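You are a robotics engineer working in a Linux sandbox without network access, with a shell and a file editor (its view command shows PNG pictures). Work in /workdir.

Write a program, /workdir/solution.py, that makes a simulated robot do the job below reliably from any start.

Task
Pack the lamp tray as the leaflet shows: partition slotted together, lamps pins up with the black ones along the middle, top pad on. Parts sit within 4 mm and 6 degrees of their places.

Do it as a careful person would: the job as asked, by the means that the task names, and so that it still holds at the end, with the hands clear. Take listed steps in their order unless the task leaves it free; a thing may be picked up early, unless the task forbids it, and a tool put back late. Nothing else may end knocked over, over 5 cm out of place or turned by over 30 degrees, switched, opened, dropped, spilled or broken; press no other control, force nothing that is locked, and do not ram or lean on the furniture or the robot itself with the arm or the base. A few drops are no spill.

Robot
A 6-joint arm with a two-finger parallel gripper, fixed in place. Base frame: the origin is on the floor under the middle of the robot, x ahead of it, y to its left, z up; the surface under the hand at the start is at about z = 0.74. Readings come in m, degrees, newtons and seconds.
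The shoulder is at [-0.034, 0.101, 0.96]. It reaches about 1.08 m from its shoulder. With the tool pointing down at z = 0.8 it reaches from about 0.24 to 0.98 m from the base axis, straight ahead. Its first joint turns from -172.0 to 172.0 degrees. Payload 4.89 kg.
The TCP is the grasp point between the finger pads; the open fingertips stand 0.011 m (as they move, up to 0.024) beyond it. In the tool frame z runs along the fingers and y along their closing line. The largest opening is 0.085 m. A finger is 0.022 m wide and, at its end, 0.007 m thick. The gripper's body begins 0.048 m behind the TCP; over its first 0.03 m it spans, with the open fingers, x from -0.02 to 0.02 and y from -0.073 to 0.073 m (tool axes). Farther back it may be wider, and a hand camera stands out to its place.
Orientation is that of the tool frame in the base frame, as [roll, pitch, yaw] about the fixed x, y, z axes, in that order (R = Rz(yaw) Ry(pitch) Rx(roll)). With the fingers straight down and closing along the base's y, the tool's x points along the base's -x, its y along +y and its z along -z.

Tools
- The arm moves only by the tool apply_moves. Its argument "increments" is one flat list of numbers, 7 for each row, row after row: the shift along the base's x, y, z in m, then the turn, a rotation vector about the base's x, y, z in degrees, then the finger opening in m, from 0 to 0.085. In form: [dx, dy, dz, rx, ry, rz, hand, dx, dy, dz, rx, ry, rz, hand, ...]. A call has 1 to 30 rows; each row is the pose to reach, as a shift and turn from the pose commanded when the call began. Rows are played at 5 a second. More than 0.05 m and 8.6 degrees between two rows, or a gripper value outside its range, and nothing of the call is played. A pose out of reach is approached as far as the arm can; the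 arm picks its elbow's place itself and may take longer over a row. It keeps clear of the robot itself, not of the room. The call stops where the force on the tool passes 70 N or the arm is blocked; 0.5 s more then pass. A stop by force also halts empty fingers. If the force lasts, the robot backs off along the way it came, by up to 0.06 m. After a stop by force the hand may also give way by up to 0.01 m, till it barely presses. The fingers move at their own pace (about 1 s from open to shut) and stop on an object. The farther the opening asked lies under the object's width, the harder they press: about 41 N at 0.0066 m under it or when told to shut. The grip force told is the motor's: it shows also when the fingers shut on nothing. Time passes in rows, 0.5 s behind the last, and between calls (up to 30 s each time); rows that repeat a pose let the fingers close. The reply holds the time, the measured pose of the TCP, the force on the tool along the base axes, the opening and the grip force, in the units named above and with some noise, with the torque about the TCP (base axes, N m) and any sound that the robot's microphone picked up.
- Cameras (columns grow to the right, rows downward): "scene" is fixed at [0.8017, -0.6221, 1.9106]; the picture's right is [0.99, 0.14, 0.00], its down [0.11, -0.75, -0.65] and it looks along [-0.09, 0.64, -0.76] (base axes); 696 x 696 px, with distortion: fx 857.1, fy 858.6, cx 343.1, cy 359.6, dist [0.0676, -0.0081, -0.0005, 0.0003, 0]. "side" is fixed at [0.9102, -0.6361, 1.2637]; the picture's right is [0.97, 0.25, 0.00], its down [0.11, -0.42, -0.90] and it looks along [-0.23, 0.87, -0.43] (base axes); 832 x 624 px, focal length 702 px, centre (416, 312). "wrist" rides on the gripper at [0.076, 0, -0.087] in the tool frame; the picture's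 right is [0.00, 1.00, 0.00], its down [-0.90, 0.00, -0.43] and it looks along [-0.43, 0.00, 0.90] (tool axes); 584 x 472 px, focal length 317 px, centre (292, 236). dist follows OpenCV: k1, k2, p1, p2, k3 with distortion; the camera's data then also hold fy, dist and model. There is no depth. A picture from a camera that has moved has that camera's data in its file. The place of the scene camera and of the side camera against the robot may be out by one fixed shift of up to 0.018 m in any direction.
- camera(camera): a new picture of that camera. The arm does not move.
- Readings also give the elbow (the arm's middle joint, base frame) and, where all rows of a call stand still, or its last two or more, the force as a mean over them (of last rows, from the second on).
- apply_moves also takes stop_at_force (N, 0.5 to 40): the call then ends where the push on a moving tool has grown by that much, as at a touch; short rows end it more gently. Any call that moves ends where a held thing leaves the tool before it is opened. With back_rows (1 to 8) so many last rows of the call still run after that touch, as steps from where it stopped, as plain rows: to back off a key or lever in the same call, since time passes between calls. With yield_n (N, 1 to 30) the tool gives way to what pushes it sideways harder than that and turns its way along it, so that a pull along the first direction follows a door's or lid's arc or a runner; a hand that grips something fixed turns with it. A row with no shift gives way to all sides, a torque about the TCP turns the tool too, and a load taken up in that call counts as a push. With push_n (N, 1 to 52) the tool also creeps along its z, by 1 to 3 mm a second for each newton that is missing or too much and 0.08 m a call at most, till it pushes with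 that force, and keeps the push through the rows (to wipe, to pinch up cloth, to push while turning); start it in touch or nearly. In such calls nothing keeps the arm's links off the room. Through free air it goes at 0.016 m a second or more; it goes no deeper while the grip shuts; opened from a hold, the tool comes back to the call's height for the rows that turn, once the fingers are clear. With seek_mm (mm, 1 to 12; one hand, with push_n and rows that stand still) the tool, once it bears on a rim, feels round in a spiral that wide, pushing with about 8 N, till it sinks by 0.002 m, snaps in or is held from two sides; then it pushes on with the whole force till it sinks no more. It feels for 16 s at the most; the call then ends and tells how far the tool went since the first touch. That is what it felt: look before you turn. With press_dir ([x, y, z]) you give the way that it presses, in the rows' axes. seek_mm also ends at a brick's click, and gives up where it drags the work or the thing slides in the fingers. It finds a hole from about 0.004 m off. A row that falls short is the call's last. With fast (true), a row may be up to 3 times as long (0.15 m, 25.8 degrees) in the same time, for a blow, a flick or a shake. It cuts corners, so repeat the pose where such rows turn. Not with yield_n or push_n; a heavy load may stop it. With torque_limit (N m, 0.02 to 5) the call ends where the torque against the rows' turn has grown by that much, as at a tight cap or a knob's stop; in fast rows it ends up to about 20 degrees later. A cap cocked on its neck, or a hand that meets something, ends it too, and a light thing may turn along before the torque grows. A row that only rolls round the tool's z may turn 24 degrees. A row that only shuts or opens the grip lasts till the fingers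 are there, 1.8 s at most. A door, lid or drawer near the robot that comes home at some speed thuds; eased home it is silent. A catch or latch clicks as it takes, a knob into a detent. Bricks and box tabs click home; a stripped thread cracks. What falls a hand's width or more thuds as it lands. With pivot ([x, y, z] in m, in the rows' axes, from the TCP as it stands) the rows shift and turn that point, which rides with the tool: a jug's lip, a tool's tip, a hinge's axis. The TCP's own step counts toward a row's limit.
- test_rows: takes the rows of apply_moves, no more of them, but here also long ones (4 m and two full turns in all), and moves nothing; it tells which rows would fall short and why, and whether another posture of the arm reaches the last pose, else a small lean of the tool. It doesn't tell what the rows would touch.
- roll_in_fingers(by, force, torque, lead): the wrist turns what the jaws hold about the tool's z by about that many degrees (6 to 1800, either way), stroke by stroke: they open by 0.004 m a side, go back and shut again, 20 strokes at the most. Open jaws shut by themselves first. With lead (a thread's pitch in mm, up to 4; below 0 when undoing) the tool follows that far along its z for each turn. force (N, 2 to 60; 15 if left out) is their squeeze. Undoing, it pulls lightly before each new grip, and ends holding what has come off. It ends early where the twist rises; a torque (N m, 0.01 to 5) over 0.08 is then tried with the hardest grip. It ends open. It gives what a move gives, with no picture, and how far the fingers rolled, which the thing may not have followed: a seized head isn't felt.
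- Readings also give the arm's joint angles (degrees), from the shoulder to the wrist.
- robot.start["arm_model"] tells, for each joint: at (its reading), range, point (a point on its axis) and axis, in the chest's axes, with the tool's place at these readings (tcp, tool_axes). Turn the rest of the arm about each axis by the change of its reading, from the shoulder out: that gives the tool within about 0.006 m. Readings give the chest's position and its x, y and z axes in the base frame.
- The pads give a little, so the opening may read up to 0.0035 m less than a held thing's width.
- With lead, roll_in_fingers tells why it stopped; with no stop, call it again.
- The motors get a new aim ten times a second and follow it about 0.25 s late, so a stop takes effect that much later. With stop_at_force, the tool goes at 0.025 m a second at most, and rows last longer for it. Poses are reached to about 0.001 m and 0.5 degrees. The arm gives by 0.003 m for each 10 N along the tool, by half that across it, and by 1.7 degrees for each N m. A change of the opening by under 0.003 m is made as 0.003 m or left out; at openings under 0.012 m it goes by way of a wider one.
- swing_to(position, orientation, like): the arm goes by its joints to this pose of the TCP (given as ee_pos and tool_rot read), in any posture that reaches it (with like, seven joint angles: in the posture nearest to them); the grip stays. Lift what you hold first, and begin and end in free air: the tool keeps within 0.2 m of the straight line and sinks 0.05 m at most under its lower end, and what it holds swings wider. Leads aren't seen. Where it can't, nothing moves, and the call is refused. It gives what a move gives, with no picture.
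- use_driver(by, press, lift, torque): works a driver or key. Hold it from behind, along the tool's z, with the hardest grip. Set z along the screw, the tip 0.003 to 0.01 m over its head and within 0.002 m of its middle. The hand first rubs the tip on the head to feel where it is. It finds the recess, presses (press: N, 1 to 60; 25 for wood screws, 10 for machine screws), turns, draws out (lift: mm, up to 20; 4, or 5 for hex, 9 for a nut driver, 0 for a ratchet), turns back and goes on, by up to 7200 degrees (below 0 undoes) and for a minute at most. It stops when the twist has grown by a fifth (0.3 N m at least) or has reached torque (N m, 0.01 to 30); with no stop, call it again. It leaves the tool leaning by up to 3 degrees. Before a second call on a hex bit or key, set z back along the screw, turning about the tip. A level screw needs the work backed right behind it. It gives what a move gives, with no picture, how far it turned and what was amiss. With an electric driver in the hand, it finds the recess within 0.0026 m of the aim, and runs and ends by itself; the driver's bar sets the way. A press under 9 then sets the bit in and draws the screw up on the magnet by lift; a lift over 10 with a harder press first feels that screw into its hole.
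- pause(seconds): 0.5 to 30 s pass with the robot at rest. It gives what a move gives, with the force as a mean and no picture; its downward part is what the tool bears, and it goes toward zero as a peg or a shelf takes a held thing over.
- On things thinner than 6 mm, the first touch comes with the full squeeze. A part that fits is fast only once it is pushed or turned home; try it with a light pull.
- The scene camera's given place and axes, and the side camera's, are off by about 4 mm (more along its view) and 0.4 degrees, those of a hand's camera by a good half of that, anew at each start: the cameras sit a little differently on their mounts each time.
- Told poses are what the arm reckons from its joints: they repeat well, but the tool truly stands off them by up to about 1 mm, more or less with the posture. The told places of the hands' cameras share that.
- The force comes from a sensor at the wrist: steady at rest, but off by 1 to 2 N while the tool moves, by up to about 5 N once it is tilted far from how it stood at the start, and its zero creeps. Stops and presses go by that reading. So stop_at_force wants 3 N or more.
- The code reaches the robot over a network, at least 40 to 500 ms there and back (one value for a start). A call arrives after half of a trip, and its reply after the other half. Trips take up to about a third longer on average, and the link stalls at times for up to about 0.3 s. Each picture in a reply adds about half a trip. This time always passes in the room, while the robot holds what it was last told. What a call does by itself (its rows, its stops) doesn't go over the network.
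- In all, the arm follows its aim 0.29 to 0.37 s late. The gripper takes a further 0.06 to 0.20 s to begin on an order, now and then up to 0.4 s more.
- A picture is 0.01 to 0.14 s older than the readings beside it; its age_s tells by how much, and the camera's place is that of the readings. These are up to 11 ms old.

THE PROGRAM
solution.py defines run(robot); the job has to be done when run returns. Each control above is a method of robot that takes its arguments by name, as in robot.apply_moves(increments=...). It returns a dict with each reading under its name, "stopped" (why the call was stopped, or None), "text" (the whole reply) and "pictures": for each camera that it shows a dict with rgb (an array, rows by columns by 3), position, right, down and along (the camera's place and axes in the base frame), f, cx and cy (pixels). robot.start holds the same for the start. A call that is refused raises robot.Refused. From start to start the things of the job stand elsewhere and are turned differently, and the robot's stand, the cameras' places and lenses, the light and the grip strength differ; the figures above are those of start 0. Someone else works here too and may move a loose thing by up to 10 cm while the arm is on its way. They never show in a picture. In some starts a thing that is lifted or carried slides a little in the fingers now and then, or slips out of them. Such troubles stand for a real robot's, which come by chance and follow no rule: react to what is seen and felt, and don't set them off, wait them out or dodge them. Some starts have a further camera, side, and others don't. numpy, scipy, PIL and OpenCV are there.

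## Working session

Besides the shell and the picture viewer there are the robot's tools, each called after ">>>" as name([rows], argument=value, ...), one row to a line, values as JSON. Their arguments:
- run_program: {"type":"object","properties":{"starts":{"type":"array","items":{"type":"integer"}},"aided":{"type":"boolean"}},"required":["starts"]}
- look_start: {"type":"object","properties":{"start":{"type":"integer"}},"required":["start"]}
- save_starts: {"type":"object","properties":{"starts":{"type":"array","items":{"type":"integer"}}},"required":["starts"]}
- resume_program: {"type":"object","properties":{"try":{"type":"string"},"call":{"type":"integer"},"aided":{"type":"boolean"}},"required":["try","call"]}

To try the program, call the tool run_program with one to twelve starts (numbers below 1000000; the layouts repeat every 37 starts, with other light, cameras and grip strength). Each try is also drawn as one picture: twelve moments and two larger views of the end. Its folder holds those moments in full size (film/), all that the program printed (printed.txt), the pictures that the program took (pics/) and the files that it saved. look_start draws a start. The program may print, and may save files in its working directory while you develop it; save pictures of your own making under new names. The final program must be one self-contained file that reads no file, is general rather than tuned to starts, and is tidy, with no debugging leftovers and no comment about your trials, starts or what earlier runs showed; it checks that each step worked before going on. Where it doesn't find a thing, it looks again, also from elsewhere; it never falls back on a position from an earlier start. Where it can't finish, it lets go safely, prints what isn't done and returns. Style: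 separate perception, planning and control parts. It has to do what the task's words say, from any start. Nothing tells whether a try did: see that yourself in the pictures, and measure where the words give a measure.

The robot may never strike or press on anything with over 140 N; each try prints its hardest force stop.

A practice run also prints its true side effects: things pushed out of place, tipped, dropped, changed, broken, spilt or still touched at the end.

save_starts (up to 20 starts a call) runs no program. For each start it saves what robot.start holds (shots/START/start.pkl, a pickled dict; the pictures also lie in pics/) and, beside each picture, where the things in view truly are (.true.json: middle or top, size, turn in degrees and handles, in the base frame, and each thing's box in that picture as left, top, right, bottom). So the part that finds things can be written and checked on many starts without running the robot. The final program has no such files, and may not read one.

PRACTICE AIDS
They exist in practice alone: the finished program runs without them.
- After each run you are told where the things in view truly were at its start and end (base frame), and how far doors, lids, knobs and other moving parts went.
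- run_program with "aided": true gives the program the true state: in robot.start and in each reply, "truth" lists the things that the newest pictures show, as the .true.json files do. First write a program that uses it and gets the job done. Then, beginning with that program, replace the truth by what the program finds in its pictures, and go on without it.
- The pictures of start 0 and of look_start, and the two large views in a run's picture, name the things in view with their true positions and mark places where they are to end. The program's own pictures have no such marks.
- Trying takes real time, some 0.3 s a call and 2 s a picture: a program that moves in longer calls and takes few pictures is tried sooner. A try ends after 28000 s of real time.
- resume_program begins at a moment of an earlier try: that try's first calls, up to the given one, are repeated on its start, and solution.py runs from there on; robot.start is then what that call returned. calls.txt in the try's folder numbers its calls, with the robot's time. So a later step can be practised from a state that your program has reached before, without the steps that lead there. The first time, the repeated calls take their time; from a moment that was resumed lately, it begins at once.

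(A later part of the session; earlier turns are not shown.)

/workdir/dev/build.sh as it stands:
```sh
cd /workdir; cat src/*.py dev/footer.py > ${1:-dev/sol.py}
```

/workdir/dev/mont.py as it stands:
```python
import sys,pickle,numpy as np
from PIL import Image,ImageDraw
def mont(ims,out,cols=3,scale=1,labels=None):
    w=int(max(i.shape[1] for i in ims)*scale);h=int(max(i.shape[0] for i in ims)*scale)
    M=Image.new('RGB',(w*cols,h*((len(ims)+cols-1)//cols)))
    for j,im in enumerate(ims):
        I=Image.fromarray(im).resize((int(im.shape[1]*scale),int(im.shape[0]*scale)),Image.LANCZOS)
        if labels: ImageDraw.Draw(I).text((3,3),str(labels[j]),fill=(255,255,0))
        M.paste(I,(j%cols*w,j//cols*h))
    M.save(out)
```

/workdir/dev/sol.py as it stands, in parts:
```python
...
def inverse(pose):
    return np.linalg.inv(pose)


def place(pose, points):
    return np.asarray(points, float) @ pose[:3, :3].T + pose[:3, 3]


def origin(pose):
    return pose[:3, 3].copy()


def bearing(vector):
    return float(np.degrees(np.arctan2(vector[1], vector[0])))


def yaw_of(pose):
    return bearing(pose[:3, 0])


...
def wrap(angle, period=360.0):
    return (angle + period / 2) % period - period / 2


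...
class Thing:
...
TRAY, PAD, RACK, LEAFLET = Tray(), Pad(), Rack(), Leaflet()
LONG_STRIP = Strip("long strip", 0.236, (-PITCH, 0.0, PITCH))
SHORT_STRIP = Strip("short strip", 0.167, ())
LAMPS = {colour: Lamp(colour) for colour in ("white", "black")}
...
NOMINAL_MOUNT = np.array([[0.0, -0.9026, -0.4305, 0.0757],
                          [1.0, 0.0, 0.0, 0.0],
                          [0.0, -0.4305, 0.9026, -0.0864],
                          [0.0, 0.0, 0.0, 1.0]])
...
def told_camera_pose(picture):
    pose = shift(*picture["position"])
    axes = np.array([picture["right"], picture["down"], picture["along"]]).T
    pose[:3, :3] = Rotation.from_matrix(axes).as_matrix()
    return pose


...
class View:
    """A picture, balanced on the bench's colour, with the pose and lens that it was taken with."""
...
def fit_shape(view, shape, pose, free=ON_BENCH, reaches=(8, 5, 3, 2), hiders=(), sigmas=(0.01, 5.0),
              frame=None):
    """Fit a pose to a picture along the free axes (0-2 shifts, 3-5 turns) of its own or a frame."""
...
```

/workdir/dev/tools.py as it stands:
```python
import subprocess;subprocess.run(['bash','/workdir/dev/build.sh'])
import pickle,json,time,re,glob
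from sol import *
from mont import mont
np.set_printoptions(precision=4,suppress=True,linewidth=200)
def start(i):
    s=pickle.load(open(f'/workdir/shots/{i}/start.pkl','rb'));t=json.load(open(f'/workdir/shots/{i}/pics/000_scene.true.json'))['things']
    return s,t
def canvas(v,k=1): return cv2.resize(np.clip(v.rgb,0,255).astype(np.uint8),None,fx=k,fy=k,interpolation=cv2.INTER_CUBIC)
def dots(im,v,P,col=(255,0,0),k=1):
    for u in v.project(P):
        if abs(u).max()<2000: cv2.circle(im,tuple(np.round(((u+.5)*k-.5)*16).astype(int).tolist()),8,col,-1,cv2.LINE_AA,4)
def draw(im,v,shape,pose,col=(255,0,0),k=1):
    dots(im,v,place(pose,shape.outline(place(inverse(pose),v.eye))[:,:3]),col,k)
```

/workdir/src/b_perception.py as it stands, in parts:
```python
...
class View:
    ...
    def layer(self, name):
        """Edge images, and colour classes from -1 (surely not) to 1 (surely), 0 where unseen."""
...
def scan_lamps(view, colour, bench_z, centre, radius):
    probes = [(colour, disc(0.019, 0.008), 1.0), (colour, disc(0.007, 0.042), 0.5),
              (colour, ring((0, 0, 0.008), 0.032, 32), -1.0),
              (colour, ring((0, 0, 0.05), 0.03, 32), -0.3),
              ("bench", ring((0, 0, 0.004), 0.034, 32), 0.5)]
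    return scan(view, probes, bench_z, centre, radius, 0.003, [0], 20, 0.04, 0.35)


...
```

View /workdir/runs/005_start0/film.png

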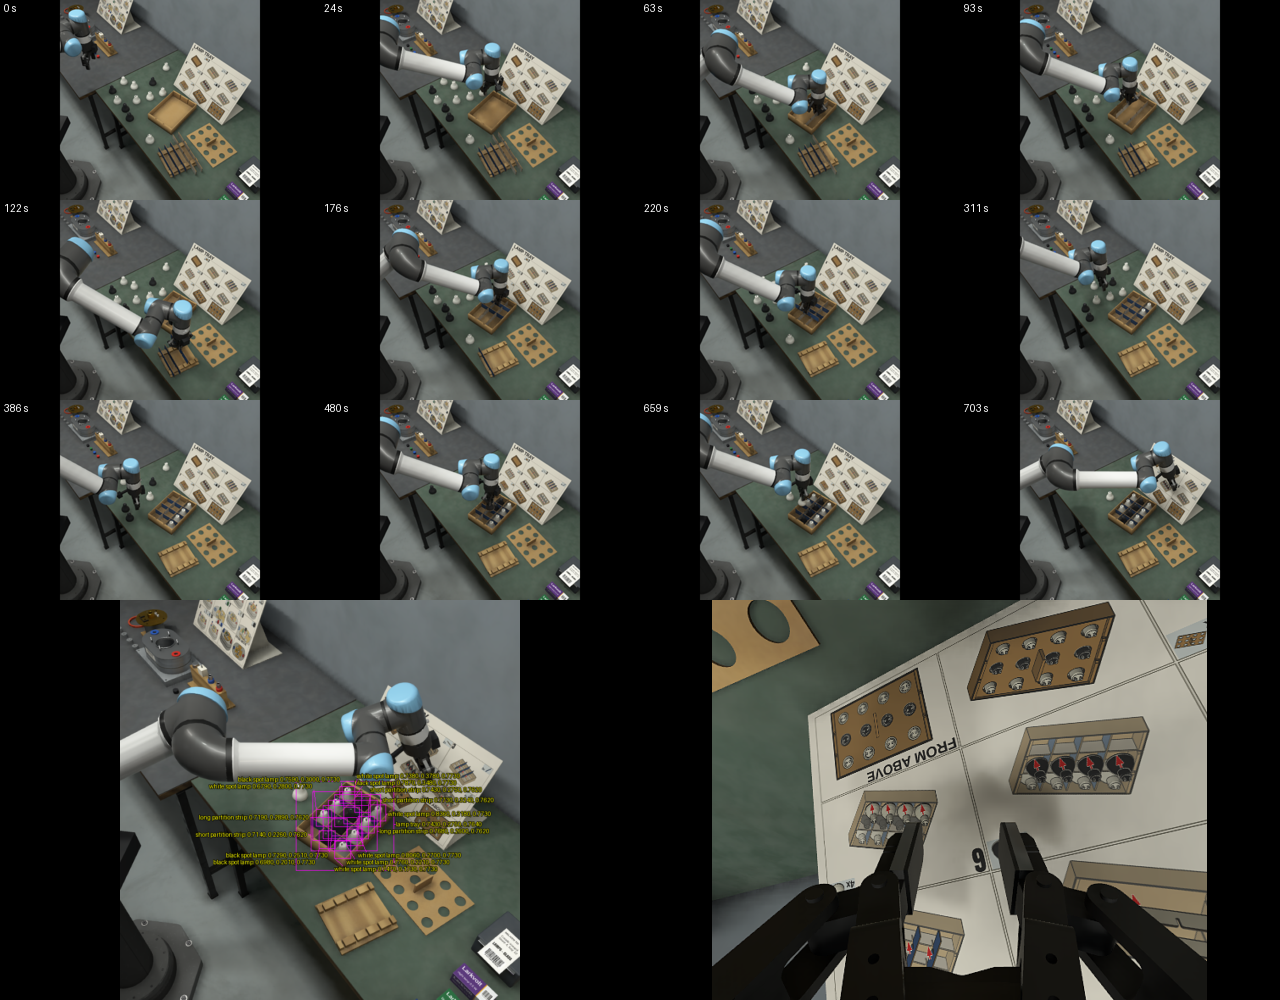

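```bash
cd /workdir && cat >> dev/tools.py <<'E'
SHAPES={s.name:s for s in (TRAY,PAD,RACK,LEAFLET,LONG_STRIP,SHORT_STRIP,*LAMPS.values())}
from sol import _fmt as fmt
class Log:
    def __init__(s,n):
        s.dir=glob.glob(f'/workdir/runs/{n:03d}_*')[0];s.L=pickle.load(open(s.dir+'/log.pkl','rb'))
    def __len__(s): return len(s.L)
    def view(s,i,mount=None):
        e=s.L[i];pic=dict(e['meta'],rgb=cv2.imdecode(e['png'],1))
        if e['camera']!='wrist': return View(pic,told_camera_pose(pic))
        tool=told_camera_pose(pic)@inverse(NOMINAL_MOUNT);tool[:3,3]=e['reading']['ee_pos']
        return View(pic,tool@(e['mount'] if mount is None else mount),tool,float(np.clip(e['reading']['width'],0,.085)))
    def things(s,i): return [Thing(SHAPES[n],p) for n,p in s.L[i]['things'] or []]
    def cargo(s,i):
        c=s.L[i]['cargo'];return c and Thing(SHAPES[c[0]],c[1])
    def show(s,idx,out='v/a.png',cols=3,scale=1,overlay=False):
        ims=[]
        for i in idx:
            v=s.view(i);im=canvas(v)
            if overlay:
                for t in s.things(i):
                    if len(t.shape.edges) or isinstance(t.shape,Lamp): draw(im,v,t.shape,t.pose)
                c=s.cargo(i)
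                if c and v.tool is not None: draw(im,v,c.shape,v.tool@c.pose,(0,255,255))
            ims.append(im)
        mont(ims,'/workdir/'+out,cols,scale,labels=list(idx))
E
cat > dev/show.py <<'E'
import sys
from tools import *
a=sys.argv[1:];ov='o' in a;a=[int(x) for x in a if x!='o']
Log(a[0]).show(a[1:],overlay=ov,cols=3 if len(a)<11 else 4,scale=1 if len(a)<11 else .75)
E
python3 dev/show.py 5 7 10 11 12 13 26 36 37 38
cat > dev/t10.py <<'E'
from tools import *
g=Log(5);T=g.things(7)[0].pose
for i in range(1,72):
    v=g.view(i);th=g.things(i);c=g.cargo(i);h=[t for t in th[1:] if t.shape is not LEAFLET]+([Thing(c.shape,v.tool@c.pose)] if c else [])
    if np.linalg.norm((origin(v.tool)-origin(T))[:2])>.13: continue
    v=g.view(i,g.L[7]['mount'])
    f=fit_shape(v,TRAY,T,reaches=(4,3,2),hiders=h)
    print(i,round(wrap(bearing(-v.tool[:3,0])-yaw_of(T))),fmt(inverse(T)@f.pose),round(f.support,2),round(f.spread*1e3,2),c and c.shape.name,(place(inverse(T),origin(v.tool))*1e3).round())
E
python3 dev/t10.py
```

```text
1 144 [-0.3 -0.4 0.0 | 0.0 0.0 -0.0] 1.0 0.03 None [-12.  -3. 222.]
2 43 [0.0 0.0 0.0 | 0.0 0.0 0.0] 1.0 0.03 None [ 23.  22. 168.]
3 93 [-0.1 0.1 0.0 | 0.0 0.0 0.0] 0.9 0.05 None [  1. -23. 169.]
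4 144 [0.1 -0.0 0.0 | 0.0 0.0 -0.0] 1.0 0.04 None [-26.  18. 167.]
5 -166 [0.1 0.1 0.0 | 0.0 0.0 0.1] 1.0 0.09 None [ 20.   4. 169.]
6 -117 [-0.0 -0.1 0.0 | 0.0 0.0 -0.0] 1.0 0.03 None [-15. -29. 167.]
11 180 [-0.0 -0.4 0.0 | 0.0 0.0 0.1] 0.87 10.0 long strip [  0.  29. 127.]
12 180 [0.0 -0.2 0.0 | 0.0 0.0 -0.1] 0.95 10.0 long strip [-0. 28. 94.]
13 -180 [0.2 -0.4 0.0 | 0.0 0.0 0.3] 0.96 0.18 None [ -0.  29. 126.]
16 -180 [0.0 -0.5 0.0 | 0.0 0.0 0.3] 0.99 10.0 long strip [  0. -28. 127.]
17 180 [0.0 -0.4 0.0 | 0.0 0.0 0.4] 0.9 10.0 long strip [  0. -29.  94.]
18 -180 [-0.0 -0.0 0.0 | 0.0 0.0 0.7] 1.0 0.18 None [ -0. -28. 126.]
21 90 [-0.5 0.1 0.0 | 0.0 0.0 0.7] 0.97 0.03 short strip [  1.  -1. 126.]
22 90 [-0.7 0.2 0.0 | 0.0 0.0 0.7] 0.87 0.03 short strip [-0. -0. 95.]
23 90 [-0.5 0.1 0.0 | 0.0 0.0 0.7] 0.97 0.03 None [  0.   0. 126.]
26 91 [-0.4 0.6 0.0 | 0.0 0.0 0.7] 1.0 0.03 short strip [-58.  -1. 126.]
27 91 [-0.4 0.5 0.0 | 0.0 0.0 0.6] 0.95 0.03 short strip [-57.  -0.  94.]
28 91 [-0.5 0.6 0.0 | 0.0 0.0 0.7] 1.0 0.03 short strip [-57.  -1. 127.]
29 90 [-0.5 0.7 0.0 | 0.0 0.0 0.6] 0.99 0.03 short strip [-58.  -0.  94.]
30 91 [-0.5 0.7 0.0 | 0.0 0.0 0.7] 0.97 0.03 None [-57.  -0. 126.]
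33 91 [-0.6 -0.1 0.0 | 0.0 0.0 0.7] 0.98 0.03 short strip [ 57.   1. 126.]
34 90 [-0.5 0.1 0.0 | 0.0 0.0 0.7] 0.94 0.03 short strip [56.  1. 95.]
35 91 [-0.7 0.0 0.0 | 0.0 0.0 0.8] 0.99 0.03 None [ 56.   1. 127.]
37 151 [0.0 0.7 0.0 | 0.0 0.0 0.7] 1.0 0.05 white lamp [-87.  56. 145.]
38 151 [-0.1 0.6 0.0 | 0.0 0.0 0.7] 1.0 0.04 None [-86.  57. 145.]
40 121 [-0.1 0.2 0.0 | 0.0 0.0 0.8] 0.99 0.04 white lamp [-29.  57. 147.]
41 121 [-0.3 0.4 0.0 | 0.0 0.0 0.7] 0.98 0.03 None [-29.  57. 147.]
43 136 [0.1 -0.1 0.0 | 0.0 0.0 0.7] 1.0 0.03 white lamp [ 28.  58. 145.]
44 136 [-0.1 -0.3 0.0 | 0.0 0.0 0.7] 0.98 0.03 None [ 28.  57. 145.]
46 136 [-0.3 -0.5 0.0 | 0.0 0.0 0.7] 0.94 0.05 white lamp [ 85.  58. 146.]
47 136 [-0.2 -0.6 0.0 | 0.0 0.0 0.8] 0.91 0.05 None [ 85.  58. 146.]
49 151 [-0.2 0.5 0.0 | 0.0 0.0 0.7] 1.0 0.07 black lamp [-86.  -1. 146.]
50 151 [-0.5 0.6 0.0 | 0.0 0.0 0.7] 1.0 0.05 None [-86.  -0. 146.]
52 136 [-0.8 0.3 0.0 | 0.0 0.0 0.7] 0.99 0.03 black lamp [-29.   0. 145.]
53 136 [-0.6 0.2 0.0 | 0.0 0.0 0.7] 0.98 0.03 None [-30.  -0. 146.]
55 91 [-0.7 0.0 0.0 | 0.0 0.0 0.7] 0.99 0.03 black lamp [ 28.  -0. 146.]
56 91 [-0.6 0.3 0.0 | 0.0 0.0 0.7] 0.99 0.03 None [ 27.   1. 146.]
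58 76 [-0.3 0.0 0.0 | 0.0 0.0 0.6] 0.99 0.05 black lamp [ 85.   1. 146.]
59 76 [-0.7 -0.1 0.0 | 0.0 0.0 0.7] 0.98 0.04 None [ 85.   1. 145.]
62 91 [-0.8 1.1 0.0 | 0.0 0.0 0.8] 0.99 0.05 white lamp [-85. -58. 146.]
63 91 [-0.9 1.2 0.0 | 0.0 0.0 0.8] 1.0 0.05 None [-86. -58. 146.]
66 166 [-0.0 -0.0 0.0 | 0.0 0.0 0.8] 0.95 10.0 white lamp [-28. -57. 146.]
67 166 [-0.6 0.3 0.0 | 0.0 0.0 0.8] 0.92 0.1 None [-27. -57. 146.]
69 151 [-0.9 -0.8 0.0 | 0.0 0.0 0.7] 0.88 0.04 white lamp [ 28. -55. 146.]
70 150 [-0.8 -0.3 0.0 | 0.0 0.0 0.7] 0.82 0.06 None [ 28. -57. 146.]
```

View /workdir/v/a.png

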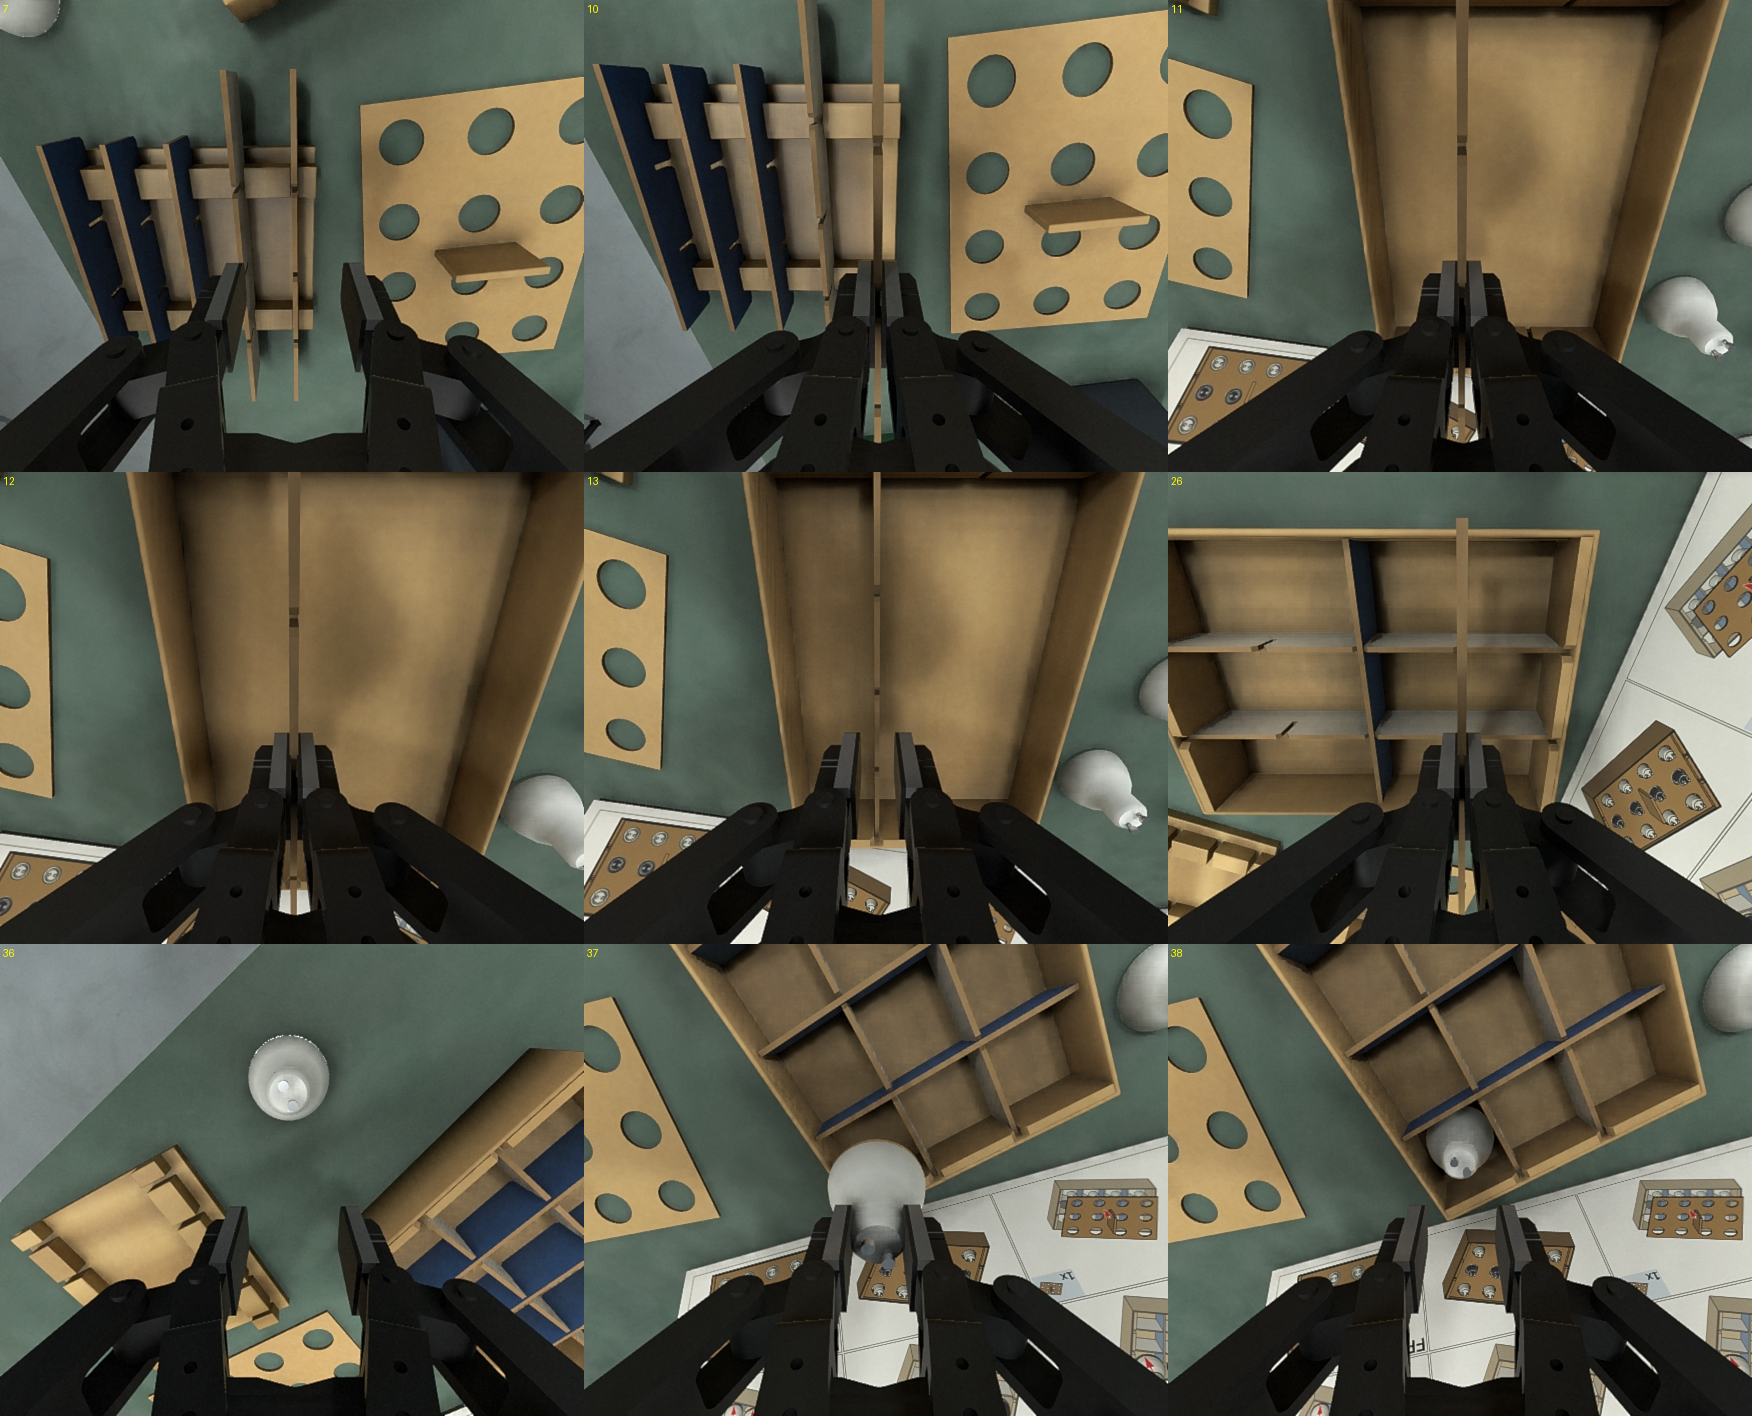

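```bash
cd /workdir && python3 dev/show.py 5 o 42 45 60 61 64 71 72 73 74
```

```text
(no output)
```

View /workdir/v/a.png

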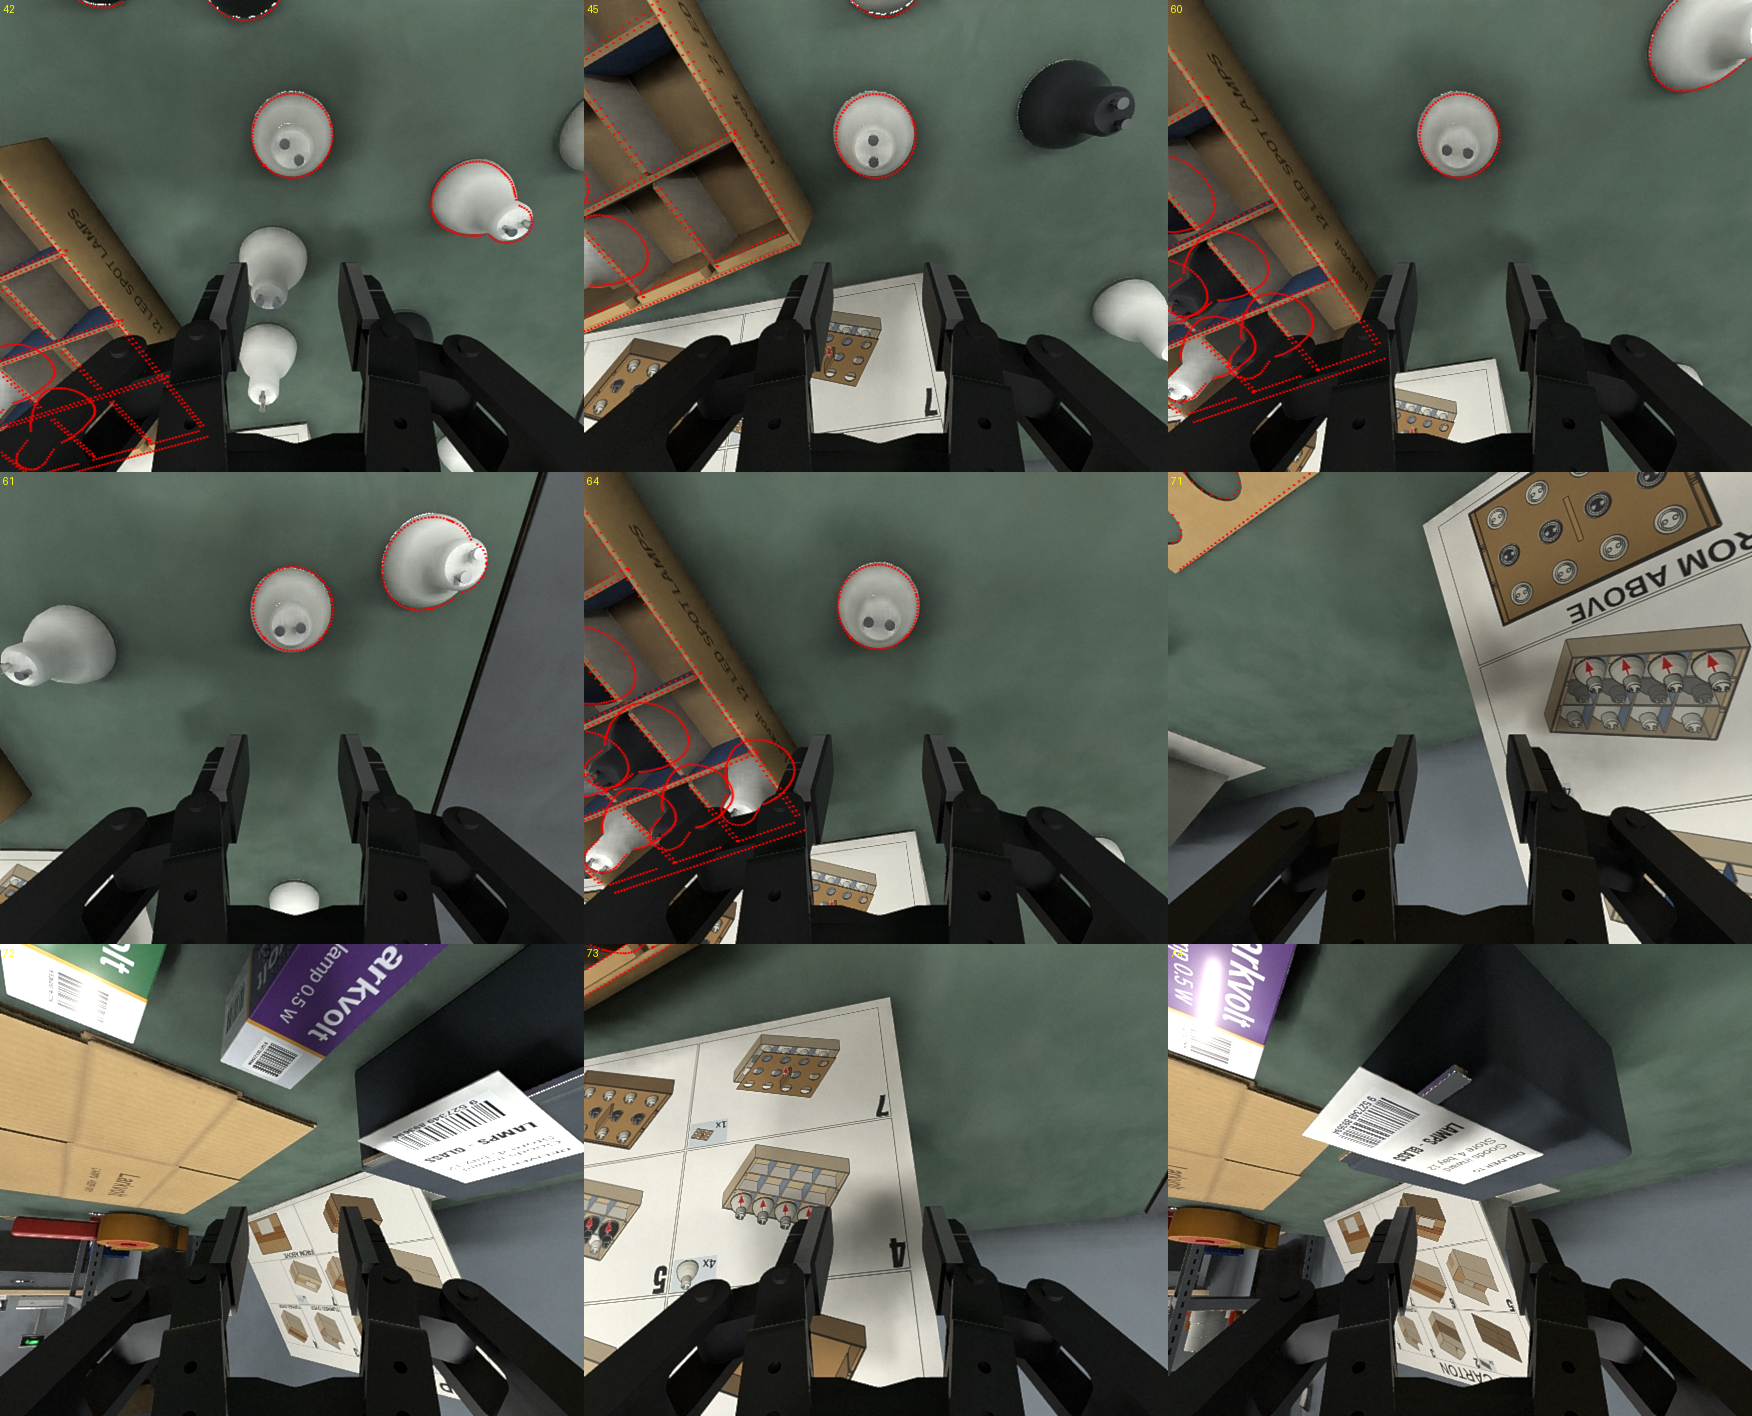

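```bash
cd /workdir && cat > dev/t11.py <<'E'
from tools import *
g=Log(5)
for i in (42,45,60,61,64,65,68,48,51):
    v=g.view(i);c=place(v.pose,[0,-.04,.2]);k='black' if i in(48,51) else 'white'
    for p,sc in scan_lamps(v,k,.74,c,.15)[:4]:
        f=fit_shape(v,LAMPS[k],p,(0,1),(6,4,2));print(i,fmt(p),round(sc,2),fmt(f))
v=g.view(60);print(v.rgb[135,255:335:6].round(),v.rgb[135,200].round())
ims=[np.repeat(((g.view(i).layer(l)+1)*127).astype(np.uint8)[...,None],3,2) for l in('white','bench') for i in(60,42,61)]
mont(ims,'v/a.png',3)
E
python3 dev/t11.py
```

```text
42 [509.8 334.4 740.0 | 0.0 0.0 0.0] 0.97 Fit([510.9 339.6 740.0 | 0.0 0.0 0.0] 0.76 0.07mm)
42 [467.8 460.4 740.0 | 0.0 0.0 0.0] 0.84 Fit([469.2 459.4 740.0 | 0.0 0.0 0.0] 0.90 0.07mm)
42 [581.8 379.4 740.0 | 0.0 0.0 0.0] 0.72 Fit([588.9 381.7 740.0 | 0.0 0.0 0.0] 0.96 0.08mm)
42 [659.8 433.4 740.0 | 0.0 0.0 0.0] 0.6 Fit([663.5 429.6 740.0 | 0.0 0.0 0.0] 0.97 0.10mm)
45 [658.5 426.2 740.0 | 0.0 0.0 0.0] 0.98 Fit([663.1 427.8 740.0 | 0.0 0.0 0.0] 0.75 0.07mm)
45 [754.5 510.2 740.0 | 0.0 0.0 0.0] 0.37 Fit([760.6 514.5 740.0 | 0.0 0.0 0.0] 0.15 0.23mm)
60 [584.1 376.4 740.0 | 0.0 0.0 0.0] 1.0 Fit([584.8 377.5 740.0 | 0.0 0.0 0.0] 0.25 0.17mm)
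60 [473.1 457.4 740.0 | 0.0 0.0 0.0] 0.64 Fit([469.1 458.8 740.0 | 0.0 0.0 0.0] 0.98 0.07mm)
60 [749.1 517.4 740.0 | 0.0 0.0 0.0] 0.44 Fit([757.7 520.7 740.0 | 0.0 0.0 0.0] 0.43 0.24mm)
61 [470.5 455.0 740.0 | 0.0 0.0 0.0] 0.99 Fit([470.7 458.5 740.0 | 0.0 0.0 0.0] 0.77 0.08mm)
61 [389.5 494.0 740.0 | 0.0 0.0 0.0] 0.94 Fit([392.7 490.3 740.0 | 0.0 0.0 0.0] 0.71 0.07mm)
61 [590.5 383.0 740.0 | 0.0 0.0 0.0] 0.8 Fit([590.0 380.7 740.0 | 0.0 0.0 0.0] 0.99 0.07mm)
64 [583.4 377.0 740.0 | 0.0 0.0 0.0] 0.98 Fit([584.7 378.2 740.0 | 0.0 0.0 0.0] 0.19 0.16mm)
64 [751.4 515.0 740.0 | 0.0 0.0 0.0] 0.41 Fit([757.9 520.8 740.0 | 0.0 0.0 0.0] 0.39 0.23mm)
65 [389.0 492.0 740.0 | 0.0 0.0 0.0] 0.99 Fit([393.8 490.8 740.0 | 0.0 0.0 0.0] 0.75 0.07mm)
68 [654.9 662.1 740.0 | 0.0 0.0 0.0] 0.95 Fit([654.4 667.2 740.0 | 0.0 0.0 0.0] 0.93 0.07mm)
48 [461.1 260.4 740.0 | 0.0 0.0 0.0] 0.84 Fit([457.0 267.9 740.0 | 0.0 0.0 0.0] 0.94 0.07mm)
48 [494.1 203.4 740.0 | 0.0 0.0 0.0] 0.79 Fit([498.6 204.1 740.0 | 0.0 0.0 0.0] 0.99 0.06mm)
51 [582.5 505.8 740.0 | 0.0 0.0 0.0] 0.91 Fit([584.9 509.5 740.0 | 0.0 0.0 0.0] 1.00 0.06mm)
[[149. 149. 140.]
 [148. 151. 140.]
 [140. 140. 132.]
 [151. 153. 142.]
 [173. 174. 166.]
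 [175. 177. 171.]
 [174. 176. 168.]
 [175. 177. 170.]
 [168. 171. 163.]
 [146. 149. 140.]
 [155. 158. 148.]
 [159. 163. 156.]
 [140. 144. 136.]
 [ 47.  56.  49.]] [66. 78. 68.]
```

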